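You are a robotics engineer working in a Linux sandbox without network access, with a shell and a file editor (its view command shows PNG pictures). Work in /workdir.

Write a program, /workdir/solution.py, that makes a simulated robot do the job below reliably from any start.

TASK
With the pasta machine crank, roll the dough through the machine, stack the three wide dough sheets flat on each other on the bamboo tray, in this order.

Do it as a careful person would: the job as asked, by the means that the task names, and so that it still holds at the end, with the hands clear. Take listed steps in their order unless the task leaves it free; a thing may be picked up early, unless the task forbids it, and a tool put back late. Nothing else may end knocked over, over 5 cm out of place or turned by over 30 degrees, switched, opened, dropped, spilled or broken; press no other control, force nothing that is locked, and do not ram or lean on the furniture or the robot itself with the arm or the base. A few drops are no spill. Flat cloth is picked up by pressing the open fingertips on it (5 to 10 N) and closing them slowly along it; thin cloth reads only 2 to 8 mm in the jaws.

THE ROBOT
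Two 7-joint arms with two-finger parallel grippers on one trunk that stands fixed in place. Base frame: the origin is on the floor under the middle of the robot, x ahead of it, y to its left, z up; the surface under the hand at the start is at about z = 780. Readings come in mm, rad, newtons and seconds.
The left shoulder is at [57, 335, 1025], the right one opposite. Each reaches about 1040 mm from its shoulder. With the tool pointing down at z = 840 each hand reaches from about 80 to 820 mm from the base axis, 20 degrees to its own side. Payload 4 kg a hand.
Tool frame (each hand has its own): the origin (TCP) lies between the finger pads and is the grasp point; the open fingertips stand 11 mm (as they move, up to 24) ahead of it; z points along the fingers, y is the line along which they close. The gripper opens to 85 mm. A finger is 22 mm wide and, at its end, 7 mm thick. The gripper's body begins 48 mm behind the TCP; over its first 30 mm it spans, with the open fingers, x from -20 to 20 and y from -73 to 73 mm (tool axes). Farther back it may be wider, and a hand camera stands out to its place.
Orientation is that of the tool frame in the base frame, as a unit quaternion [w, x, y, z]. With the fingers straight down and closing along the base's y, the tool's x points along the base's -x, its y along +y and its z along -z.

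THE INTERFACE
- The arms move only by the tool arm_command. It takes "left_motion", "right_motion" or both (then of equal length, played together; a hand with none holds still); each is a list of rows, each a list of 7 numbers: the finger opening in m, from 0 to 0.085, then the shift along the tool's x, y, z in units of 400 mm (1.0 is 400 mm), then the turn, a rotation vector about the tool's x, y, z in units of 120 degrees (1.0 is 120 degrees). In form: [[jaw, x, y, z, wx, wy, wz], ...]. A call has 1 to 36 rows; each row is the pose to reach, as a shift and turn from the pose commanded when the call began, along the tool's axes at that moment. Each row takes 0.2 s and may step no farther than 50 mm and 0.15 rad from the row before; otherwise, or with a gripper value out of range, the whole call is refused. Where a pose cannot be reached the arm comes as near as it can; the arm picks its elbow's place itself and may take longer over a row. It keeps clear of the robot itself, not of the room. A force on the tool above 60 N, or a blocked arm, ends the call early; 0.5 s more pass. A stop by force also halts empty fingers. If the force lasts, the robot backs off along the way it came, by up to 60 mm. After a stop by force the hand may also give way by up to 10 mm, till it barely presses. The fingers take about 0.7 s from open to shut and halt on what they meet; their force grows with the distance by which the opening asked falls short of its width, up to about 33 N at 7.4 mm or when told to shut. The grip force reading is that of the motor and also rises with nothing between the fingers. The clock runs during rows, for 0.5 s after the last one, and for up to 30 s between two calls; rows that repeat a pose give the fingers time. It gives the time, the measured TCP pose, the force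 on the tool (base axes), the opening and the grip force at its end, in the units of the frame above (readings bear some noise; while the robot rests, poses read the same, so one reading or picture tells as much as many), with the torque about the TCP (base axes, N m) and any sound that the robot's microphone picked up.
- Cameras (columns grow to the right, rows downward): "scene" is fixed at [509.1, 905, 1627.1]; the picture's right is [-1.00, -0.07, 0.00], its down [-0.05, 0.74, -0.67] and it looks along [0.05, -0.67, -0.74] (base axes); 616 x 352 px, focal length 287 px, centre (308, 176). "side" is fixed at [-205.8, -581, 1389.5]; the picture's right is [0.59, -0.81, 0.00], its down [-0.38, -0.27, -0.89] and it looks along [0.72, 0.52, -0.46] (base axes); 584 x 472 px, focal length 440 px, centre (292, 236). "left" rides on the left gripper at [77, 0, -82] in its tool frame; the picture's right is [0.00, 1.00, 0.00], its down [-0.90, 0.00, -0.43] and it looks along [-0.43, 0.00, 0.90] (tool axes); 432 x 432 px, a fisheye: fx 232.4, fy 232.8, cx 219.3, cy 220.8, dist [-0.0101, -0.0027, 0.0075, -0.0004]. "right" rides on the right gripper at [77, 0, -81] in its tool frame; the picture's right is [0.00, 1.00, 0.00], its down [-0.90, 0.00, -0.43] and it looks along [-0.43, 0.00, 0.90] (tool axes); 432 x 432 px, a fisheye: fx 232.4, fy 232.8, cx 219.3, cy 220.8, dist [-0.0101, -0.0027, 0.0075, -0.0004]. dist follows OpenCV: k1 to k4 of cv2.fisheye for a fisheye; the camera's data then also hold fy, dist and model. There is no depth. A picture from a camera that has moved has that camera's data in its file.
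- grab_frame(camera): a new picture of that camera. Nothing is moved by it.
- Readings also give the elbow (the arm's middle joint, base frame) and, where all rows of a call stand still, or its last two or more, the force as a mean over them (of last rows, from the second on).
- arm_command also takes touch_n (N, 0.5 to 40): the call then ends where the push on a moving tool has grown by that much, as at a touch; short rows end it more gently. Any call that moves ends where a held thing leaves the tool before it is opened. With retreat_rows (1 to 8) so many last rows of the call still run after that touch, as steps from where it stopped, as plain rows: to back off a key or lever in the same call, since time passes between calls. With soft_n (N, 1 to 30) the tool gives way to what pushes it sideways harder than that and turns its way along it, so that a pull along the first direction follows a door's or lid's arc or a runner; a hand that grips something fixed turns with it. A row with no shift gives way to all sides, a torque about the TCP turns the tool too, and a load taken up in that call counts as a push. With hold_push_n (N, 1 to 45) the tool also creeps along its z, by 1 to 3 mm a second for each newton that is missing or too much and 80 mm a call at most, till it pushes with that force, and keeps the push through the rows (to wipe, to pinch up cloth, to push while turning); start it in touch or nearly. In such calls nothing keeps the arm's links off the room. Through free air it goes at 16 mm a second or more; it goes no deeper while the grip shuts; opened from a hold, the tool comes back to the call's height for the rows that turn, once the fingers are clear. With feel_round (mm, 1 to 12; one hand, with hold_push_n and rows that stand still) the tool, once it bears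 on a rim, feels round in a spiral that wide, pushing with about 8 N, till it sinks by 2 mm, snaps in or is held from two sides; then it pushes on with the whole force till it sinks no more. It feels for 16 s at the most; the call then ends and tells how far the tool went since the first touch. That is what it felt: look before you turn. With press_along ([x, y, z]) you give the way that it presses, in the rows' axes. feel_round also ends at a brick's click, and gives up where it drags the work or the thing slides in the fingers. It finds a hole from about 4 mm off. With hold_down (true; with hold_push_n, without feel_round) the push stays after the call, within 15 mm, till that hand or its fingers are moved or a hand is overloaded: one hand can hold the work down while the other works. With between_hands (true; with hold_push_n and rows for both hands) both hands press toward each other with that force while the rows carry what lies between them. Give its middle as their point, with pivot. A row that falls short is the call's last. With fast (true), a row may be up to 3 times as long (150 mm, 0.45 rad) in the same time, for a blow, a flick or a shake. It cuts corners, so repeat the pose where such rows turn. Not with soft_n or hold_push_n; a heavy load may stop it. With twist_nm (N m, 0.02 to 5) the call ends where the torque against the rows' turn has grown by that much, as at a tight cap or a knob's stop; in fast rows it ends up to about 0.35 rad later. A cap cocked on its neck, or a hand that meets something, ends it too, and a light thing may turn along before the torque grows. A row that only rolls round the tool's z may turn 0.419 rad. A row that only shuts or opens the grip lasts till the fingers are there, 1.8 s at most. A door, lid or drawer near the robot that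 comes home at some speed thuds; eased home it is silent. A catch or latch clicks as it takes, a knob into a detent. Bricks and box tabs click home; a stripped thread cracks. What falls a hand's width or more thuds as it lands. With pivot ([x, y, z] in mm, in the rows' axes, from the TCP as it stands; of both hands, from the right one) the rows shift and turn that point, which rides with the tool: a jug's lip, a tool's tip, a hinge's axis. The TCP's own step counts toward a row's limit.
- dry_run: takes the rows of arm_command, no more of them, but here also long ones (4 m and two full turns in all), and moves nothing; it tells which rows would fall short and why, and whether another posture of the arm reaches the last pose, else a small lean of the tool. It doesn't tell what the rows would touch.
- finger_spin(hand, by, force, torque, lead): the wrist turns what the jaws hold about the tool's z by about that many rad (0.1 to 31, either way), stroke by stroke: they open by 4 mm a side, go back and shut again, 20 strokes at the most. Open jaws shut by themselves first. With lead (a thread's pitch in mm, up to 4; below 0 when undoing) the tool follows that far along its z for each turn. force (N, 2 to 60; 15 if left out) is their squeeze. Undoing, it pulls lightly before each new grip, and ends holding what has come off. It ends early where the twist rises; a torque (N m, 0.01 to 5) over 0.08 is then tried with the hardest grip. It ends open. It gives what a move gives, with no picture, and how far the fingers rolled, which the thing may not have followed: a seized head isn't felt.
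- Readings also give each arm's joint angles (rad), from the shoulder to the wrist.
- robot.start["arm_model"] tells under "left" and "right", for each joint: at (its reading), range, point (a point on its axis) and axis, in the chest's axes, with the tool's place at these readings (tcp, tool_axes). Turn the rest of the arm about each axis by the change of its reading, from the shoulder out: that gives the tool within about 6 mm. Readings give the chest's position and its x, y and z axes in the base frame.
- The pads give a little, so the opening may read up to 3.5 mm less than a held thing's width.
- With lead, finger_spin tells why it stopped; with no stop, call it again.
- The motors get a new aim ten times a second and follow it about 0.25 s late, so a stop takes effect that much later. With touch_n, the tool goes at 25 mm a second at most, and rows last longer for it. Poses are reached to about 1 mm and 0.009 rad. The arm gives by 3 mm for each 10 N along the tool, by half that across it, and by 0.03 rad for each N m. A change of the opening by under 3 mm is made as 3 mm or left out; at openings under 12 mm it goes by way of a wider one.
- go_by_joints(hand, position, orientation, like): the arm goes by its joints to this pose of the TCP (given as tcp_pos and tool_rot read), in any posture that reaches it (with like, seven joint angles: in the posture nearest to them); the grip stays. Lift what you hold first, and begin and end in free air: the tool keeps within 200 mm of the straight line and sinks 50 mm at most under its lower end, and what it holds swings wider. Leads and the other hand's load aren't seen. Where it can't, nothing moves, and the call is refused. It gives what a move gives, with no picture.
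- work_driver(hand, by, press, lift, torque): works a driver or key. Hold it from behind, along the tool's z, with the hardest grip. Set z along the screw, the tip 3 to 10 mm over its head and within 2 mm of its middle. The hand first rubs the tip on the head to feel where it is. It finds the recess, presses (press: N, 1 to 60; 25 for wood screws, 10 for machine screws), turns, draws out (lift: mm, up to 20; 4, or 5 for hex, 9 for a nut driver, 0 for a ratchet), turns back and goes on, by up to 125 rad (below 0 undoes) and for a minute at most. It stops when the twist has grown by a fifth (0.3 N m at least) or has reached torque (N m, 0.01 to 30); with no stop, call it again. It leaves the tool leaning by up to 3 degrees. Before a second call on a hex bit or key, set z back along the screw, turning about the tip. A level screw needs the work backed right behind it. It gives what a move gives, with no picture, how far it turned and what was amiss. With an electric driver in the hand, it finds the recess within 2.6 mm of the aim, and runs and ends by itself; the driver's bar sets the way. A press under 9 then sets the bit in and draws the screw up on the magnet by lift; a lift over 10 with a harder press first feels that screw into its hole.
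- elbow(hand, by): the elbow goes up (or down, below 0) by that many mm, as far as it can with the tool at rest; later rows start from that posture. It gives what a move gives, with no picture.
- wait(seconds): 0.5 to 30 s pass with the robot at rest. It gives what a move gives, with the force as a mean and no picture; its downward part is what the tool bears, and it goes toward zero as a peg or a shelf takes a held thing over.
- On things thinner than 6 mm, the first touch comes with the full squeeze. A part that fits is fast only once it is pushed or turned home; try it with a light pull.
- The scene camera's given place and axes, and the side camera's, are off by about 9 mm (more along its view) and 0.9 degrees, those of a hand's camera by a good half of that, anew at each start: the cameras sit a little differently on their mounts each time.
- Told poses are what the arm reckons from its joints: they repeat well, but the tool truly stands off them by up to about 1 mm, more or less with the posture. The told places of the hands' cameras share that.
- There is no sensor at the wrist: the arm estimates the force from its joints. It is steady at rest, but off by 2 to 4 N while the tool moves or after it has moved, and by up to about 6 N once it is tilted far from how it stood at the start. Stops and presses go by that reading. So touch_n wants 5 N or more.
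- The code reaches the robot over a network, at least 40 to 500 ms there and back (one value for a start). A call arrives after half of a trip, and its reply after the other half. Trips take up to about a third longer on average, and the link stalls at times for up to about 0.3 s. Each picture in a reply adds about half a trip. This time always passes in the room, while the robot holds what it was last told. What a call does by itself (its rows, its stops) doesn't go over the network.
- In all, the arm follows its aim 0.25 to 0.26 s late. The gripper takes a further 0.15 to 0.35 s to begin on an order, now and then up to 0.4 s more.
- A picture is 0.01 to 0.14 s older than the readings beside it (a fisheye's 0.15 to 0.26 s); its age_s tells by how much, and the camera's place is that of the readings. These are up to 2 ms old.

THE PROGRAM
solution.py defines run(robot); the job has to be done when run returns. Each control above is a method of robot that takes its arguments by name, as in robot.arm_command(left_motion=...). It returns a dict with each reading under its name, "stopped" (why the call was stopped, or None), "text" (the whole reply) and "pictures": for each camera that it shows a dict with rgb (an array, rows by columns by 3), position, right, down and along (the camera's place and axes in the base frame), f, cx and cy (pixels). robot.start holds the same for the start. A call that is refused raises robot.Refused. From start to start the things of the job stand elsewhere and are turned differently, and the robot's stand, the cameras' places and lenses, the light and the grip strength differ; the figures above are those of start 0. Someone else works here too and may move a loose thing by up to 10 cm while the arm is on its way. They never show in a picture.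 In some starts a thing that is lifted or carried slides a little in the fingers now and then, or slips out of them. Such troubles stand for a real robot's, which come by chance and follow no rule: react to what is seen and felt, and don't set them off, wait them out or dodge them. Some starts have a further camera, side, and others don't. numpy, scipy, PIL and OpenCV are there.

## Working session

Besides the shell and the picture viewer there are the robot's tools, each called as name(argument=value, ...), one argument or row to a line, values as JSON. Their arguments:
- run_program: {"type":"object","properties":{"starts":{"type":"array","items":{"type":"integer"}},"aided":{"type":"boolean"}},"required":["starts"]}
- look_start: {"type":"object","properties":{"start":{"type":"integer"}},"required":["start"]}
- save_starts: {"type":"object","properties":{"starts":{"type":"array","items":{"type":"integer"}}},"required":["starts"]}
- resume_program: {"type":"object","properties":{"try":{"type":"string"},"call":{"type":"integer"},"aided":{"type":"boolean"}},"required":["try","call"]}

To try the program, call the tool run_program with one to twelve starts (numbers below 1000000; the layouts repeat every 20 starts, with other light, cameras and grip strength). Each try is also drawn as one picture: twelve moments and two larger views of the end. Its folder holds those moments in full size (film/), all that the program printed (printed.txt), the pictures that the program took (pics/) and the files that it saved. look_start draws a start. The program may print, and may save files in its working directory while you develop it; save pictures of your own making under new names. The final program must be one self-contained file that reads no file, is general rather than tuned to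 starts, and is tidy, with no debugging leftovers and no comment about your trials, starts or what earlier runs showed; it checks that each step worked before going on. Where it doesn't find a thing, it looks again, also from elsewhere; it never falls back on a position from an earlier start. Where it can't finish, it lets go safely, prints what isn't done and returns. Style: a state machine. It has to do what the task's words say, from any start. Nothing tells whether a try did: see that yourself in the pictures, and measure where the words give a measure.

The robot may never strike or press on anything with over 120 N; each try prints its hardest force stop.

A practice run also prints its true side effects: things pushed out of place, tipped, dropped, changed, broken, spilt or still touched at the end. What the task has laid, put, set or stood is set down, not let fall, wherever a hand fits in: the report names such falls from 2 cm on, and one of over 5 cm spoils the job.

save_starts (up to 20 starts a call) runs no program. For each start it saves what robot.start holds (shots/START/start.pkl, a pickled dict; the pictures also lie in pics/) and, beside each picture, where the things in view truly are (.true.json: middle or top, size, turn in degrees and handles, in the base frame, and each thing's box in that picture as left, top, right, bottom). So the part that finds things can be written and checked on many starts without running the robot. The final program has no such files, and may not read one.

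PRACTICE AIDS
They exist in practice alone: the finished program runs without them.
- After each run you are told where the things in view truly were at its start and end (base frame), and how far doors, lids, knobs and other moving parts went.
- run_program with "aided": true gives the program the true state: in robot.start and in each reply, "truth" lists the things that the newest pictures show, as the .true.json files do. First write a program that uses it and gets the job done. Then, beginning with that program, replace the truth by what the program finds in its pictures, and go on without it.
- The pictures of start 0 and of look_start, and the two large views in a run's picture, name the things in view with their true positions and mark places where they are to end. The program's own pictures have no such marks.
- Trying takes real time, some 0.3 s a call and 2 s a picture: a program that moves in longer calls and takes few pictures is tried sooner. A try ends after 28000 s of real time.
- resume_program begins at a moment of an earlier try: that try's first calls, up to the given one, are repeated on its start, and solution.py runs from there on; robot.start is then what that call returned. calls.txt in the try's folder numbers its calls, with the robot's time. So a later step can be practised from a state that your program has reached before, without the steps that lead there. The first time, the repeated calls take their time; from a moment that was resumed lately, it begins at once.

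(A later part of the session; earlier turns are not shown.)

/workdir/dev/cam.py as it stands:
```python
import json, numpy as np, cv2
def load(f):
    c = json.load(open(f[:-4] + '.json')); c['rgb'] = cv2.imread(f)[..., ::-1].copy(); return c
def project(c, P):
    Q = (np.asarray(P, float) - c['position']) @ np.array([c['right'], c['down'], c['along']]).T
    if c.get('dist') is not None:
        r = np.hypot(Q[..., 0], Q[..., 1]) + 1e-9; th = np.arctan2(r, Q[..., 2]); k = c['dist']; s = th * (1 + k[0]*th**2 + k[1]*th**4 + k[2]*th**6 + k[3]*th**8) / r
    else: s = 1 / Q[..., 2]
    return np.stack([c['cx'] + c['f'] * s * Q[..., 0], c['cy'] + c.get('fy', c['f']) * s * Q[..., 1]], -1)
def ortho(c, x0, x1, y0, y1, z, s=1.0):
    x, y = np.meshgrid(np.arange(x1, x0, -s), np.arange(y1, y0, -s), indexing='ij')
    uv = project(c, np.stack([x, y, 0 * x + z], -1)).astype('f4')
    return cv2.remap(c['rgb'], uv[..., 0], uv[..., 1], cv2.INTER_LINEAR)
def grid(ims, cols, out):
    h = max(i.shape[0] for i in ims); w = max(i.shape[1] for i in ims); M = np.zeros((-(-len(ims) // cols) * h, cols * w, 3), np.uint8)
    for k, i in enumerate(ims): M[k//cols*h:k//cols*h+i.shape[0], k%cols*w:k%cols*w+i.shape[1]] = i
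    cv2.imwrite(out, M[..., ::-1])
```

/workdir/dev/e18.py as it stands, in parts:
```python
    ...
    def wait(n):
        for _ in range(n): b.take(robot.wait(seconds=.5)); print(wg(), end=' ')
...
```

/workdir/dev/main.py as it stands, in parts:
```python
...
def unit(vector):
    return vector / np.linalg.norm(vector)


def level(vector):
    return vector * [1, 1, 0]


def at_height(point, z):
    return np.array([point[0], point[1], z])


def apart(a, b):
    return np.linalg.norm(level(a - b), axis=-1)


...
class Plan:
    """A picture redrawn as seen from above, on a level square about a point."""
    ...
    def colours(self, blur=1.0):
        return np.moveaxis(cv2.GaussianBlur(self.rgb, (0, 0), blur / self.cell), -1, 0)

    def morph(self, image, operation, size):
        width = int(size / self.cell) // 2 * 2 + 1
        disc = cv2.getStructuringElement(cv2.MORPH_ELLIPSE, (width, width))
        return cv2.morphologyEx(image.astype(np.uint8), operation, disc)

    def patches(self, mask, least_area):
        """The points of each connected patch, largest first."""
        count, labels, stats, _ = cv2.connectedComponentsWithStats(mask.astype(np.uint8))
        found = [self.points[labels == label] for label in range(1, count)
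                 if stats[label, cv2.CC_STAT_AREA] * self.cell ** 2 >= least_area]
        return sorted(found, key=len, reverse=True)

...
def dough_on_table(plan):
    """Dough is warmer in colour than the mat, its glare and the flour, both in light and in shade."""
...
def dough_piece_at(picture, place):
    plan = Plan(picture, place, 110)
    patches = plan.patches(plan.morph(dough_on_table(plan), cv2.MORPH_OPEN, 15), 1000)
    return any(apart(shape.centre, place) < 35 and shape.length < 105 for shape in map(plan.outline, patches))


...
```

View /tmp/a.png

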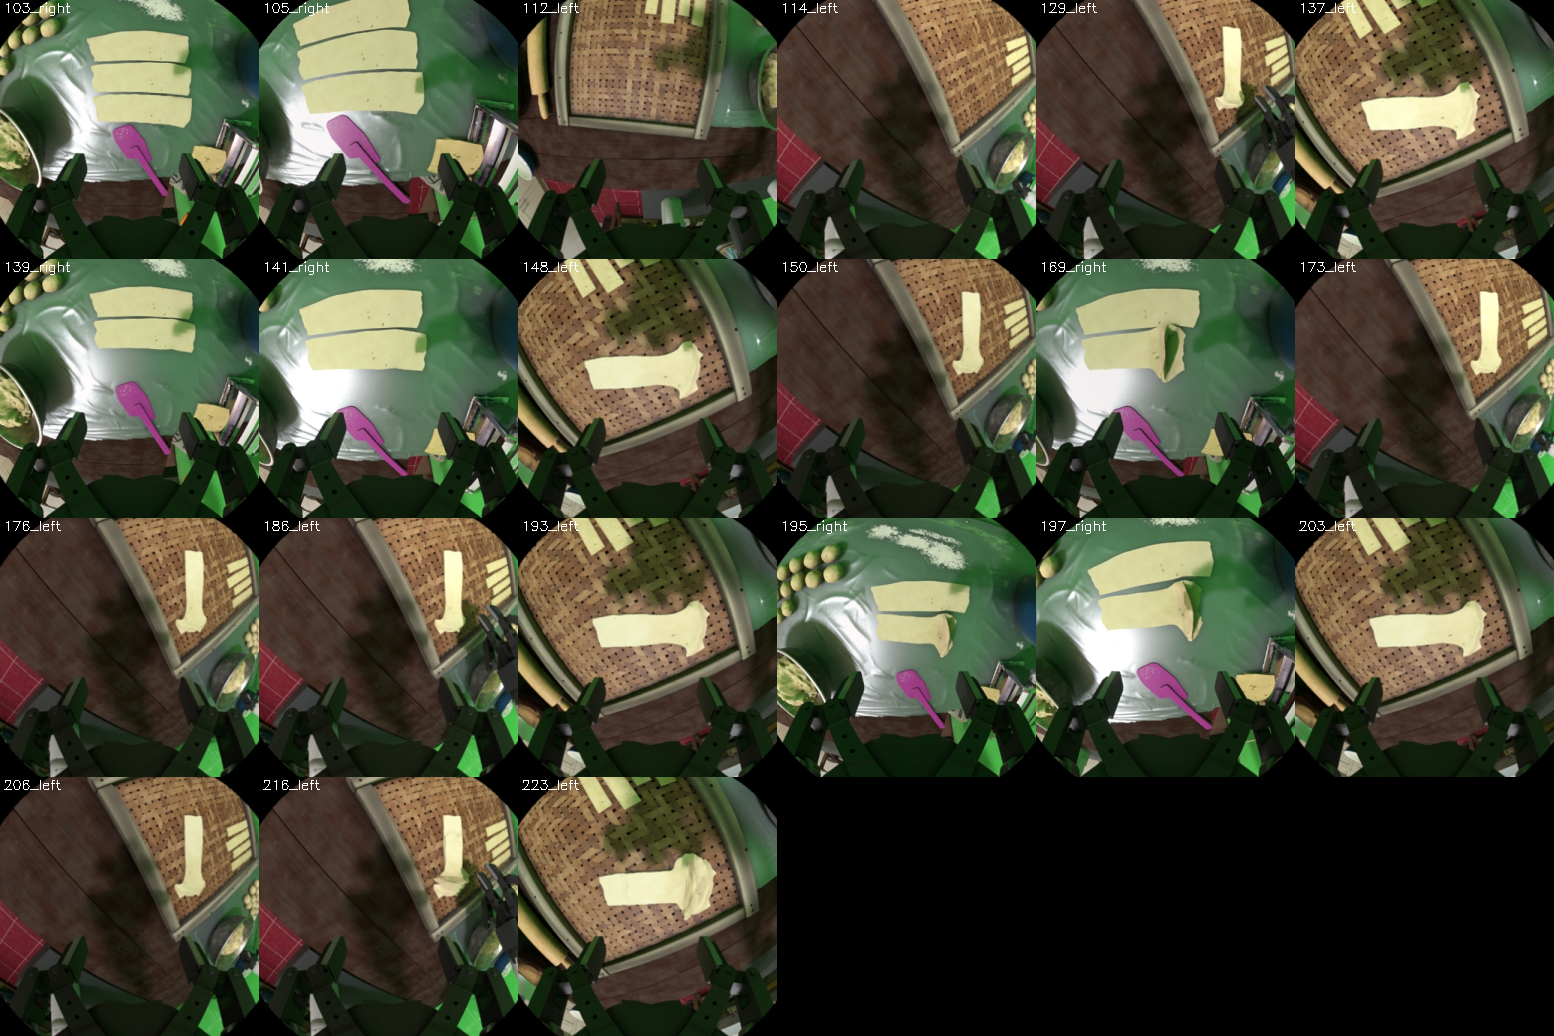

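```bash
cd /workdir && cat > solution.py <<'EOF'
def run(robot):
    s = robot.start
    print({k: v for k, v in s.items() if k.startswith('right_g') or k in ('time', 'stopped', 'right_tcp_pos')})
    print(s['text'][:500])
    robot.grab_frame(camera='right')
    for k in range(6):
        r = robot.wait(seconds=0.5)
        print(r['right_grip_width'], r['right_grasp_force'])
    raise SystemError('probe only')
EOF
```

```text
(no output)
```

resume_program(
  try="038_start112",
  call=146,
)

```text
start 112: the program crashed; ended at 345 s after 7 calls; force stops 0; side effects: dough sheet is still touched; picture: runs/039_start112/film.png
truly, at the start (base frame, mm): pasta machine crank middle [503.0, -495.0, 871.0], turned to -0.0 degrees (shut 0.0, open 360.0); flattened dough piece middle [532.0, -547.0, 901.0]; dough sheet middle [804.0, -276.0, 782.0]; dough sheet middle [740.0, -286.0, 782.0]; dough sheet middle [676.0, -285.0, 782.0]; bamboo tray middle [695.0, 449.0, 796.0], turned -97.0 degrees; dough lump middle [616.0, 74.0, 827.0]; floury dough bowl middle [608.0, 58.0, 827.0], turned -90.0 degrees; purple spatula middle [522.0, -296.0, 784.0], turned -151.0 degrees; plain roller middle [566.0, -548.0, 880.0], turned to -0.0 degrees (shut 0.0, open 360.0); left wide noodle roller middle [563.0, -600.0, 887.0], turned to 0.0 degrees (shut 0.0, open 360.0); thickness dial middle [668.0, -536.0, 880.0], turned to 45.0 degrees (shut 0.0, open 270.0); dough ball middle [797.0, 105.0, 797.0]; right wide noodle roller middle [562.0, -617.0, 887.0], turned to 0.0 degrees (shut 0.0, open 360.0); rested dough strip middle [804.0, 294.0, 791.0], its own corners [[724.0, 322.0, 791.0], [720.0, 294.0, 791.0], [884.0, 267.0, 790.0], [888.0, 296.0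, 791.0]], 100% lying open; left fine noodle roller middle [561.0, -635.0, 887.0], turned to 0.0 degrees (shut 0.0, open 360.0)
truly, at the end (base frame, mm): pasta machine crank middle [503.0, -495.0, 871.0], turned to 720.4 degrees (shut 0.0, open 360.0); flattened dough piece middle [541.0, -461.0, 789.0]; dough sheet middle [804.0, -276.0, 782.0]; dough sheet middle [736.0, -259.0, 815.0]; dough sheet middle [575.0, 418.0, 792.0]; bamboo tray middle [695.0, 449.0, 796.0], turned -97.0 degrees; purple spatula middle [522.0, -296.0, 784.0], turned -151.0 degrees; dough ball middle [864.0, -93.0, 795.0]; thickness dial middle [668.0, -536.0, 880.0], turned to 45.0 degrees (shut 0.0, open 270.0); dough ball middle [910.0, -85.0, 795.0]; dough ball middle [862.0, -39.0, 795.0]; baking powder lid middle [750.0, -585.0, 884.0], turned 100.0 degrees; baking powder tub middle [750.0, -585.0, 835.0], turned 100.0 degrees; dough ball middle [909.0, -37.0, 796.0]; margarine lid middle [865.0, -563.0, 866.0], turned -65.0 degrees; plain roller middle [566.0, -548.0, 880.0], turned to 720.4 degrees (shut 0.0, open 360.0)
truly, parts that move: pasta machine crank turns from 0 (shut) to 360 (open) degrees: -0 at the start, -0 to 720.7 on the way, 720.4 at the end; plain roller turns from 0 (shut) to 360 (open) degrees: -0 at the start, -0 to 720.7 on the way, 720.4 at the end; left wide noodle roller turns from 0 (shut) to 360 (open) degrees: 0 at the start, 0 to 0 on the way, 0 at the end; thickness dial turns from 0 (shut) to 270 (open) degrees: 45 at the start, 44.9 to 45 on the way, 45 at the end; right wide noodle roller turns from 0 (shut) to 360 (open) degrees: 0 at the start, 0 to 0 on the way, 0 at the end; left fine noodle roller turns from 0 (shut) to 360 (open) degrees: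 0 at the start, 0 to 0 on the way, 0 at the end; right fine noodle roller turns from 0 (shut) to 360 (open) degrees: 0 at the start, 0 to 0 on the way, 0 at the end
{'stopped': None, 'time': 336.0, 'right_tcp_pos': [729.2, -277.5, 883.3], 'right_grip_width': 3.5, 'right_grasp_force': 0.0}
time: 336.0
left_tcp_pos: [363.7, 482.4, 954.3]
left_tool_rot: [0.154, 0.874, 0.454, 0.08]
left_wrist_force: [2.6, 0.5, -1.0]
left_moment: [-0.01, 0.3, -0.21]
left_grip_width: 85.3
left_grasp_force: 0.1
left_joint angles: [-0.738, 0.14, 0.049, 2.107, -0.459, 0.887, 0.12]
left_elbow: [100.0, 373.0, 1441.2]
right_tcp_pos: [729.2, -277.5, 883.3]
right_tool_rot: [-0.001, 1.0, -0.007, 0.0]
right_wrist_force: [0.3, -1.0, -0.1]
right_moment: [-0.07, 0.01, 0.02]
right_grip_width: 3.5
right_grasp_force: 
3.5 0.4
3.5 0.1
3.5 0.1
3.5 0.6
3.5 0.2
3.5 0.2
Traceback (most recent call last):
  File "solution.py", line 9, in run
    raise SystemError('probe only')
SystemError: probe only
```

```bash
cd /workdir && cp dev/main_v1.py solution.py; for d in runs/037_start*; do echo -n "${d#*start}: "; tr '\n' ' ' < $d/printed.txt | tr -s ' ' | grep -oE "(\[[0-9.]+\][0-9.]+/[0-9.]+|lift [0-9./]+|carry [0-9./]+|lay [0-9./]+|pinch)" | sed 's/pinch/|/; s/lift /L/; s/carry /C/; s/lay /Y/' | tr '\n' ' '; echo; done; python3 - <<'EOF'
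import json,glob
f=sorted(glob.glob('/workdir/shots/*/pics/*right*.true.json'))[0]
t=json.load(open(f)); t=t if isinstance(t,list) else t['things']
print([k for k in t if k['name']=='dough sheet'][0])
EOF
for n in 113 114 117 119 122; do echo -n "$n: "; ls runs/038_start$n/pics/*.png | xargs -n1 basename | sed 's/.png//; s/_right/R/; s/_left/L/' | tr '\n' ' '; echo; done
```

```text
100: | [5.8]4.8/3.6 L4.4/1.5 C4.1/1.1 Y20.1/0.1 | [5.8]4.1/4.1 L3.1/2.5 C3.1/2.0 Y19.7/0.1 | [5.8]3.7/3.6 L3.1/2.3 C3.1/2.1 Y19.7/0.1 
101: | [5.8]5.1/0.1 [5.0]4.8/1.7 L4.8/1.1 C4.5/0.5 Y19.5/0.0 | [5.8]6.1/1.2 [5.0]4.8/0.4 [4.3]4.5/0.4 [3.7]2.6/7.5 L3.2/1.5 C3.2/1.1 Y19.8/0.1 | [5.8]1.6/21.5 L3.5/2.3 C3.2/2.1 Y19.8/0.0 
102: | [5.8]4.5/2.9 L4.0/1.9 C4.0/1.0 Y19.5/0.1 | [5.8]4.0/3.7 L3.2/1.8 C3.2/2.0 Y20.0/0.0 | [5.8]3.5/2.7 L3.2/1.9 C3.2/1.2 Y20.0/0.0 
103: | [5.8]6.4/2.4 [5.0]4.5/0.1 [4.3]5.1/0.0 [3.7]3.2/0.3 [3.7]3.2/2.4 L3.2/2.2 C3.2/1.8 Y20.0/0.0 | [5.8]6.1/1.8 [5.0]4.5/2.4 L4.5/1.9 C4.0/1.0 Y20.0/0.0 | [5.8]6.1/0.1 [5.0]5.6/1.3 [4.3]3.5/0.0 [3.7]3.5/2.0 L3.5/1.9 C3.5/1.3 Y20.0/0.0 
104: | [5.8]5.2/2.5 L4.4/1.3 C4.4/0.4 Y20.4/0.1 | [5.8]4.8/2.5 L4.4/1.1 C4.4/1.0 Y20.4/0.1 | [5.8]4.0/2.9 L3.6/1.3 C3.6/1.4 Y20.0/0.2 
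105: | [5.8]4.0/3.7 L3.5/1.5 C3.3/1.4 Y20.5/0.1 | [5.8]4.4/2.2 L4.0/1.1 C3.5/1.2 Y19.6/0.1 | [5.8]3.3/2.9 L3.3/2.4 C2.9/1.5 Y20.0/0.1 
106: | [5.8]4.8/0.1 [5.0]1.7/16.1 L2.5/2.4 C2.5/1.6 Y20.4/0.0 | [5.8]4.5/2.8 L3.9/1.5 C3.9/1.9 Y19.6/0.0 | [5.8]3.6/3.9 L3.1/3.1 C2.8/2.8 Y19.6/0.0 
107: | [5.8]3.5/4.6 L3.2/3.5 C2.9/2.7 Y20.0/0.0 | [5.8]3.5/4.0 L3.2/3.4 C2.9/2.7 Y20.0/0.1 | [5.8]4.0/3.4 L3.5/1.7 C3.5/1.6 Y20.0/0.1 
108: | [5.8]4.1/2.8 L3.6/1.7 C3.6/1.8 Y20.4/0.0 | [5.8]4.1/3.3 L3.6/1.9 C3.1/1.9 Y19.9/0.1 | [5.8]1.9/16.3 L2.4/6.4 C1.9/5.9 Y19.9/0.0 
109: | [5.8]6.0/2.1 [5.0]3.9/4.0 L3.6/3.2 C3.1/2.7 Y20.0/0.2 | [5.8]4.4/2.1 L3.9/1.1 C3.9/0.8 Y19.5/0.0 | [5.8]4.4/2.4 L3.9/1.6 C3.6/0.8 Y19.2/0.1 
110: | [5.8]4.7/0.6 [5.0]3.9/2.1 L3.9/1.0 C3.9/0.4 Y19.5/0.1 | [5.8]5.7/1.3 [5.0]3.9/0.7 [4.3]4.4/0.3 [3.7]3.6/2.6 L3.6/1.9 C3.1/1.2 Y20.0/0.0 | [5.8]4.7/0.2 [5.0]3.9/1.4 L3.9/1.0 C3.9/1.4 Y19.5/0.2 
111: | [5.8]4.8/2.4 L4.4/1.4 C4.4/0.9 Y20.0/0.1 | [5.8]5.2/2.6 L4.8/0.9 C4.4/0.8 Y20.4/0.0 | [5.8]4.4/2.8 L4.1/1.7 C4.1/1.1 Y19.6/0.1 
{'name': 'dough sheet', 'centre': [804.0, -276.0, 782.0], 'corners': [[832.0, -367.0, 782.0], [824.0, -171.0, 782.0], [779.0, -185.0, 781.0], [774.0, -359.0, 782.0]], 'top_z': 783.0, 'box': [158, 311, 235, 328]}
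113: 000L 000R 000_scene 000_side 001R 005R 007R 010R 012R 015R 094R 131R 166R 201R 202_scene 204L 207R 210R 216L 218L 228L 235L 237R 239R 245L 247L 259L 266L 268R 270R 277L 279L 288L 295L 
114: 000L 000R 000_scene 000_side 001R 005R 007R 010R 012R 015R 093R 094_scene 096L 100R 102R 109L 111L 126L 134L 136R 138R 144L 147L 157L 164L 166R 168R 175L 177L 191L 198L 
117: 000L 000R 000_scene 000_side 001R 005R 007R 010R 012R 015R 093R 094_scene 096L 100R 102R 104R 106R 108R 115L 118L 130L 138L 140R 142R 144R 151L 153L 168L 175L 177R 179R 186L 188L 200L 207L 
119: 000L 000R 000_scene 000_side 001R 005R 007R 010R 012R 015R 093R 094_scene 097L 101R 103R 110L 112L 123L 130L 133R 135R 141L 144L 156L 163L 165R 167R 174L 176L 190L 197L 
122: 000L 000R 000_scene 000_side 001R 005R 007R 010R 012R 015R 093R 094_scene 096L 100R 102R 109L 111L 122L 129L 132R 134R 140L 143L 160R 165L 167L 182R 186L 188L 206L 213L 215R 217R 224L 226L 236L 243L 
```

```bash
cd /workdir && cat > dev/t_rolled.py <<'EOF'
import sys,glob,json,numpy as np,cv2; sys.path.insert(0,'dev')
from cam import load,grid
import main as M
ims=[]
for d in sorted(sum((glob.glob(f'runs/{a}*') for a in sys.argv[1:]),[])):
    out=[]
    for f in sorted(glob.glob(f'{d}/pics/*_right.png')):
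        c=load(f); n=int(f.split('/')[-1][:3])
        for k in ('position','right','down','along'): c[k]=np.array(c[k])
        if not (c['right'][1]>0.98 and abs(c['position'][2]-1111)<12 and n>12): continue
        hub=c['position']+77*M.unit(np.cross(c['right'],M.Z))
        R=np.column_stack([M.unit(np.cross(c['right'],M.Z)),M.unit(M.level(c['right'])),M.Z]); hub=M.at_height(hub-R@[170,60,0],880)
        res=[]
        for P in (M.FEED,M.OUTLET):
            place=hub+R@P; plan=M.Plan(c,place,110); mask=plan.morph(M.dough_on_table(plan),cv2.MORPH_OPEN,15)
            S=[(int(M.apart(s.centre,place)),int(s.length),int(s.area)) for s in map(plan.outline,plan.patches(mask,300))]
            res.append((int(M.dough_piece_at(c,place)),min(S) if S else None))
            if n>50 and P is M.OUTLET and not res[-1][0] or n>50 and P is M.FEED and res[-1][0]:
                im=plan.rgb.astype('u1').copy(); ims.append(im.copy()); im[mask>0]=im[mask>0]//2+np.array([120,0,0],'u1'); ims.append(im)
        out.append((n,res))
    print(d[5:],out)
if ims: grid(ims,6,'/tmp/a.png')
EOF
python3 dev/t_rolled.py 037 038 | tr -d ' ' 
```

```text
037_start100[(15,[(1,(3,83,4836)),(0,(80,33,552))]),(94,[(0,(94,53,2206)),(1,(9,86,7154))])]
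037_start101[(15,[(1,(8,84,4765)),(0,(44,22,361))]),(93,[(0,(93,55,2084)),(1,(6,88,7488))])]
037_start102[(15,[(1,(5,80,4408)),(0,(99,31,455))]),(93,[(0,(92,54,2413)),(1,(11,87,7247))])]
037_start103[(15,[(1,(5,81,4403)),(0,(98,81,2754))]),(93,[(0,(95,54,1939)),(1,(1,86,7277))])]
037_start104[(15,[(1,(4,81,4414)),(0,(96,29,550))]),(94,[(0,(95,53,1908)),(1,(1,85,7177))])]
037_start105[(15,[(1,(6,75,3893)),(0,(99,27,400))]),(94,[(0,(95,51,2037)),(1,(7,84,6824))])]
037_start106[(15,[(1,(7,82,4495)),(0,(98,87,2015))]),(93,[(0,(92,55,2178)),(1,(7,87,7320))])]
037_start107[(15,[(1,(2,80,4306)),(0,(95,93,1996))]),(95,[(0,(93,53,2146)),(1,(5,85,7111))])]
037_start108[(15,[(1,(10,82,4605)),(0,(95,86,1681))]),(93,[(0,(89,53,2515)),(1,(14,89,7433))])]
037_start109[(15,[(1,(3,78,4076)),(0,None)]),(93,[(0,(94,53,2017)),(1,(2,84,6955))])]
037_start110[(15,[(1,(3,77,4034)),(0,(133,43,621))]),(93,[(0,(93,52,2087)),(1,(7,83,6765))])]
037_start111[(15,[(1,(0,81,4516)),(0,(100,90,3095))]),(93,[(0,(93,53,2165)),(1,(5,87,7218))])]
038_start112[(15,[(1,(2,78,4106)),(0,(98,41,979))]),(96,[(0,(94,52,2134)),(1,(6,85,6965))])]
038_start113[(15,[(1,(5,82,4619)),(0,(11,234,37388))]),(94,[(0,(40,212,22052)),(0,(12,242,34372))]),(131,[(0,None),(0,(12,242,34475))]),(166,[(0,(41,212,21205)),(0,(37,198,27780))]),(201,[(0,(40,201,19801)),(0,(34,207,28580))])]
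038_start114[(15,[(1,(6,81,4383)),(0,(134,41,548))]),(93,[(0,(91,53,2287)),(1,(9,88,7348))])]
038_start115[(15,[(1,(8,81,4410)),(0,(133,44,646))]),(95,[(0,(90,53,2356)),(1,(12,87,7248))])]
038_start116[(15,[(1,(4,73,3627)),(0,(126,54,1333))]),(93,[(0,(93,50,2132)),(1,(10,83,6553))])]
038_start117[(15,[(1,(6,86,5152)),(0,(85,24,468))]),(93,[(0,(95,54,2009)),(1,(2,86,7332))])]
038_start118[(15,[(1,(5,75,3660)),(0,(103,25,383))]),(94,[(0,(93,51,1960)),(1,(7,81,6470))])]
038_start119[(15,[(1,(6,85,5018)),(0,(104,94,3213))]),(93,[(0,(91,54,2486)),(1,(13,88,7544))])]
038_start120[(15,[(1,(4,82,4578)),(0,(131,45,911))]),(93,[(0,(93,54,2353)),(1,(10,86,7279))])]
038_start121[(15,[(1,(6,85,4816)),(0,(61,225,13829))]),(93,[(0,(93,55,2092)),(1,(6,87,7434))])]
038_start122[(15,[(1,(8,80,4364)),(0,(133,44,559))]),(93,[(0,(89,53,2433)),(1,(14,89,7375))])]
038_start123[(15,[(1,(15,81,4331)),(0,None)]),(97,[(0,(91,53,2174)),(1,(15,85,7120))])]
```

View /tmp/a.png

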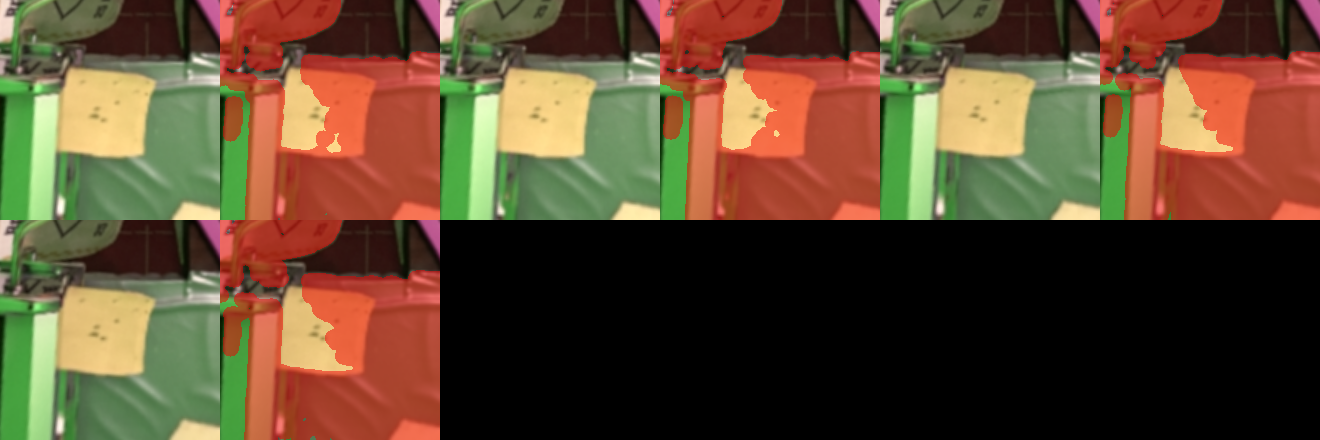

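```bash
cd /workdir && cat dev/t_sheets.py; cat > dev/t_col.py <<'EOF'
import sys,glob,json,numpy as np,cv2; sys.path.insert(0,'dev')
from cam import load,grid
import main as M
np.set_printoptions(precision=2,suppress=True)
for d in sorted(sum((glob.glob(f'runs/{a}*') for a in sys.argv[1:]),[])):
    out=[]; hub=None; done=False
    for f in sorted(glob.glob(f'{d}/pics/*_right.png')):
        c=load(f); n=int(f.split('/')[-1][:3])
        for k in ('position','right','down','along'): c[k]=np.array(c[k])
        def col(p,h=18):
            r,g,b=M.Plan(c,p,h).colours(); return f'g{np.median(g):.0f} r/g{np.median(r/g):.2f} w{np.median((r-b)/(r+b+20)):.2f}'
        if c['right'][1]>0.98 and abs(c['position'][2]-1111)<12 and n>12:
            hub=c['position']+77*M.unit(np.cross(c['right'],M.Z))
            R=np.column_stack([M.unit(np.cross(c['right'],M.Z)),M.unit(M.level(c['right'])),M.Z]); hub=M.at_height(hub-R@[170,60,0],880)
            if n<50: out=[col(hub+R@M.FEED,12)]
            elif len(out)==1: out+=[col(hub+R@M.OUTLET), 'mat '+col(hub+R@(M.OUTLET+[70,30,-5]))]
        elif hub is not None and n>50 and c['right'][1]<-0.9 and not done:
            out.append('sheet '+col(np.array([740,hub[1]+225,782.]))); done=True
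    print(d[5:],' | '.join(out))
EOF
python3 dev/t_col.py 029 032 037 038
```

```text
import sys,glob,json,os,re; sys.path.insert(0,'dev')
from cam import load, grid
from main import *
DY=lambda n:{3:50,7:50,8:50,10:50,9:100,5:-100,18:-100}.get(n%20,0)
def views(pat='runs/0[2-9][0-9]_*'):
    for d in sorted(glob.glob(pat)):
        if int(d[5:8]) in (20,21,22,27,28,30) or 'start' not in d: continue
        n=int(re.search(r'start(\d+)',d).group(1))
        for f in sorted(glob.glob(d+'/pics/*_right.png')):
            j=json.load(open(f[:-4]+'.json'))
            if j['position'][0]>560 and j['along'][0]<0.3 and j['position'][2]<1080: yield f,n
def plan_of(f,n):
    c=load(f); c={k:(np.array(v) if isinstance(v,list) else v) for k,v in c.items()}
    hub=np.array([339,-507+DY(n),880.]); M=turn(Z,-3)
    high=c['position'][2]>1020
    plan=Plan(c,at_height(c['position']+([-77,0,0] if high else [-35,45,0]),782.5),260)
    plan.rgb[((plan.points - hub) @ M[:, 1] < OUTLET[1]) | (apart(plan.points, hub + M @ OUTLET) < 70)]=0
    return plan,high
if __name__=='__main__':
    last=None
    for f,n in views(*sys.argv[1:]):
        plan,high=plan_of(f,n)
        if last!=f[:17]: print('\n'+f.split('/')[1],end=' '); last=f[:17]
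        print(f[-13:-10]+':^'[int(high)]+','.join(f'{s.head[0]:.0f}/{apart(s.head,s.tail):.0f}' for s in find_sheets(plan,Y)),end=' ')
029_start61 g252 r/g1.01 w0.20 | g152 r/g1.45 w0.64 | mat g24 r/g1.65 w0.44
029_start62 g254 r/g0.99 w0.12 | g254 r/g0.98 w0.15 | mat g169 r/g0.57 w-0.11 | sheet g254 r/g1.00 w0.03
029_start64 g226 r/g0.99 w0.19 | g192 r/g1.03 w0.21 | mat g126 r/g0.65 w-0.05 | sheet g219 r/g0.96 w0.12
029_start65 g122 r/g0.55 w0.10 | g14 r/g2.42 w0.47 | mat g31 r/g1.31 w0.42
029_start67 g185 r/g0.98 w0.25 | g194 r/g1.08 w0.25 | mat g111 r/g0.57 w-0.01 | sheet g233 r/g1.00 w0.16
029_start68 g217 r/g1.00 w0.23 | g208 r/g1.07 w0.24 | mat g127 r/g0.61 w-0.03 | sheet g218 r/g0.99 w0.14
029_start70 g221 r/g1.01 w0.23 | g190 r/g1.05 w0.26 | mat g130 r/g0.66 w-0.01 | sheet g224 r/g0.98 w0.16
029_start71 g230 r/g0.99 w0.18 | g199 r/g1.02 w0.21 | mat g129 r/g0.63 w-0.06 | sheet g230 r/g0.96 w0.11
032_start61 g250 r/g1.01 w0.20 | g231 r/g1.05 w0.23 | mat g144 r/g0.64 w-0.03 | sheet g246 r/g0.99 w0.14
032_start62 g254 r/g0.99 w0.12 | g254 r/g0.98 w0.15 | mat g169 r/g0.57 w-0.11 | sheet g254 r/g1.00 w0.04
032_start65 g227 r/g1.09 w0.26 | g176 r/g1.13 w0.29 | mat g116 r/g0.71 w0.03 | sheet g220 r/g1.06 w0.20
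032_start68 g204 r/g0.98 w0.23 | g209 r/g1.06 w0.24 | mat g127 r/g0.61 w-0.02 | sheet g218 r/g0.99 w0.14
032_start70 g222 r/g1.01 w0.23 | g189 r/g1.05 w0.26 | mat g128 r/g0.66 w-0.01 | sheet g223 r/g0.98 w0.16
032_start83 g201 r/g1.00 w0.19 | g188 r/g1.04 w0.22 | mat g109 r/g0.56 w-0.05 | sheet g209 r/g0.97 w0.12
032_start89 g192 r/g1.05 w0.25 | g167 r/g1.09 w0.28 | mat g92 r/g0.46 w0.02 | sheet g194 r/g1.02 w0.18
032_start95 g214 r/g1.05 w0.25 | g197 r/g1.09 w0.28 | mat g125 r/g0.67 w0.02 | sheet g237 r/g1.02 w0.18
037_start100 g254 r/g1.00 w0.19 | g233 r/g1.05 w0.25 | mat g148 r/g0.65 w0.01 | sheet g254 r/g1.00 w0.15
037_start101 g218 r/g1.04 w0.22 | g169 r/g1.08 w0.25 | mat g109 r/g0.67 w-0.02 | sheet g209 r/g1.01 w0.15
037_start102 g207 r/g0.99 w0.21 | g182 r/g1.03 w0.23 | mat g116 r/g0.63 w-0.04 | sheet g195 r/g0.96 w0.13
037_start103 g208 r/g0.99 w0.22 | g201 r/g1.07 w0.22 | mat g127 r/g0.64 w-0.04 | sheet g225 r/g1.00 w0.13
037_start104 g231 r/g1.07 w0.27 | g199 r/g1.12 w0.29 | mat g128 r/g0.67 w0.03 | sheet g237 r/g1.03 w0.20
037_start105 g215 r/g1.01 w0.22 | g143 r/g1.02 w0.25 | mat g96 r/g0.48 w-0.02 | sheet g224 r/g0.99 w0.14
037_start106 g200 r/g0.97 w0.16 | g167 r/g1.00 w0.18 | mat g105 r/g0.60 w-0.09 | sheet g172 r/g0.93 w0.08
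037_start107 g189 r/g1.04 w0.27 | g178 r/g1.12 w0.28 | mat g112 r/g0.68 w0.01 | sheet g191 r/g1.04 w0.18
037_start108 g220 r/g1.02 w0.19 | g189 r/g1.04 w0.21 | mat g120 r/g0.64 w-0.05 | sheet g215 r/g0.98 w0.12
037_start109 g229 r/g0.98 w0.18 | g173 r/g1.01 w0.21 | mat g98 r/g0.43 w-0.05 | sheet g226 r/g0.95 w0.11
037_start110 g235 r/g0.90 w0.13 | g195 r/g0.94 w0.15 | mat g125 r/g0.57 w-0.12 | sheet g232 r/g0.88 w0.05
037_start111 g255 r/g1.00 w0.18 | g236 r/g1.07 w0.23 | mat g151 r/g0.66 w-0.03 | sheet g255 r/g1.00 w0.11
038_start112 g219 r/g1.03 w0.22 | g180 r/g1.07 w0.24 | mat g112 r/g0.65 w-0.03 | sheet g212 r/g1.00 w0.14
038_start113 g241 r/g1.06 w0.23 | g208 r/g1.17 w0.29 | mat g136 r/g0.73 w0.03 | sheet g213 r/g1.09 w0.20
038_start114 g226 r/g1.00 w0.19 | g181 r/g1.04 w0.22 | mat g114 r/g0.64 w-0.05 | sheet g211 r/g0.97 w0.13
038_start115 g241 r/g1.03 w0.22 | g197 r/g1.07 w0.24 | mat g118 r/g0.65 w-0.02 | sheet g233 r/g1.00 w0.15
038_start116 g218 r/g1.01 w0.19 | g168 r/g1.04 w0.21 | mat g106 r/g0.61 w-0.06 | sheet g202 r/g0.98 w0.12
038_start117 g255 r/g1.00 w0.07 | g254 r/g1.00 w0.17 | mat g166 r/g0.62 w-0.08 | sheet g255 r/g1.00 w0.05
038_start118 g168 r/g1.02 w0.22 | g168 r/g1.06 w0.24 | mat g110 r/g0.64 w-0.03 | sheet g189 r/g0.99 w0.14
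038_start119 g254 r/g1.00 w0.19 | g222 r/g1.04 w0.22 | mat g143 r/g0.64 w-0.03 | sheet g235 r/g0.98 w0.13
038_start120 g204 r/g1.04 w0.22 | g184 r/g1.08 w0.25 | mat g116 r/g0.65 w-0.02 | sheet g189 r/g1.01 w0.15
038_start121 g248 r/g1.03 w0.21 | g193 r/g1.11 w0.26 | mat g125 r/g0.71 w0.00 | sheet g221 r/g1.04 w0.16
038_start122 g218 r/g1.01 w0.20 | g185 r/g1.04 w0.22 | mat g120 r/g0.65 w-0.05 | sheet g212 r/g0.97 w0.13
038_start123 g250 r/g0.90 w0.11 | g211 r/g0.93 w0.14 | mat g136 r/g0.54 w-0.12 | sheet g239 r/g0.87 w0.05
```

```bash
cd /workdir && python3 - <<'EOF'
import sys; sys.path.insert(0,'dev')
from cam import *
ims=[]
for d,n in (('112',141),('112',169),('112',197),('122',134),('122',160),('122',182)):
    c=load(f'runs/038_start{d}/pics/{n}_right.png'); im=ortho(c,680,800,-400,-230,790,0.4); cv2.putText(im,f'{d} {n}',(3,12),0,0.45,(255,0,0),1); ims.append(im)
import glob
c=load(sorted(glob.glob('runs/039_start112/pics/*right.png'))[-1]); ims.append(cv2.resize(c['rgb'][210:360,110:322],None,fx=2,fy=2))
for d,n in (('112',216),('122',206)):
    c=load(f'runs/038_start{d}/pics/{n}_left.png'); ims.append(cv2.resize(c['rgb'][120:220,260:402],None,fx=3,fy=3))
grid(ims,3,'/tmp/a.png')
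EOF
sed -n 108,172p runs/038_start122/calls.txt | awk '{printf "%s:%s%s ", $1,$2,($4=="grab_frame"?"G":"")}'
```

```text
108:242.1 109:243.1 110:244.6 111:248.3 112:249.3 113:249.4G 114:253.0 115:253.2G 116:254.5 117:256.5 118:258.8 119:260.0 120:261.2 121:262.5 122:263.8 123:265.0 124:266.2 125:267.7 126:268.9 127:270.7 128:271.8 129:273.4 130:275.1 131:275.3G 132:277.6 133:279.4 134:282.6 135:282.8G 136:283.9 137:284.0G 138:284.9 139:286.7 140:287.9 141:289.2 142:290.5 143:292.4 144:293.9 145:295.6 146:296.8 147:298.1 148:299.5 149:301.2 150:302.4 151:302.5G 152:305.2 153:307.0 154:309.9 155:310.0G 156:311.2 157:311.3G 158:312.2 159:313.9 160:315.8 161:317.3 162:318.5 163:319.6 164:321.3 165:322.4 166:323.6 167:325.0 168:327.9 169:335.5 170:339.9 171:341.5 172:344.2 
```

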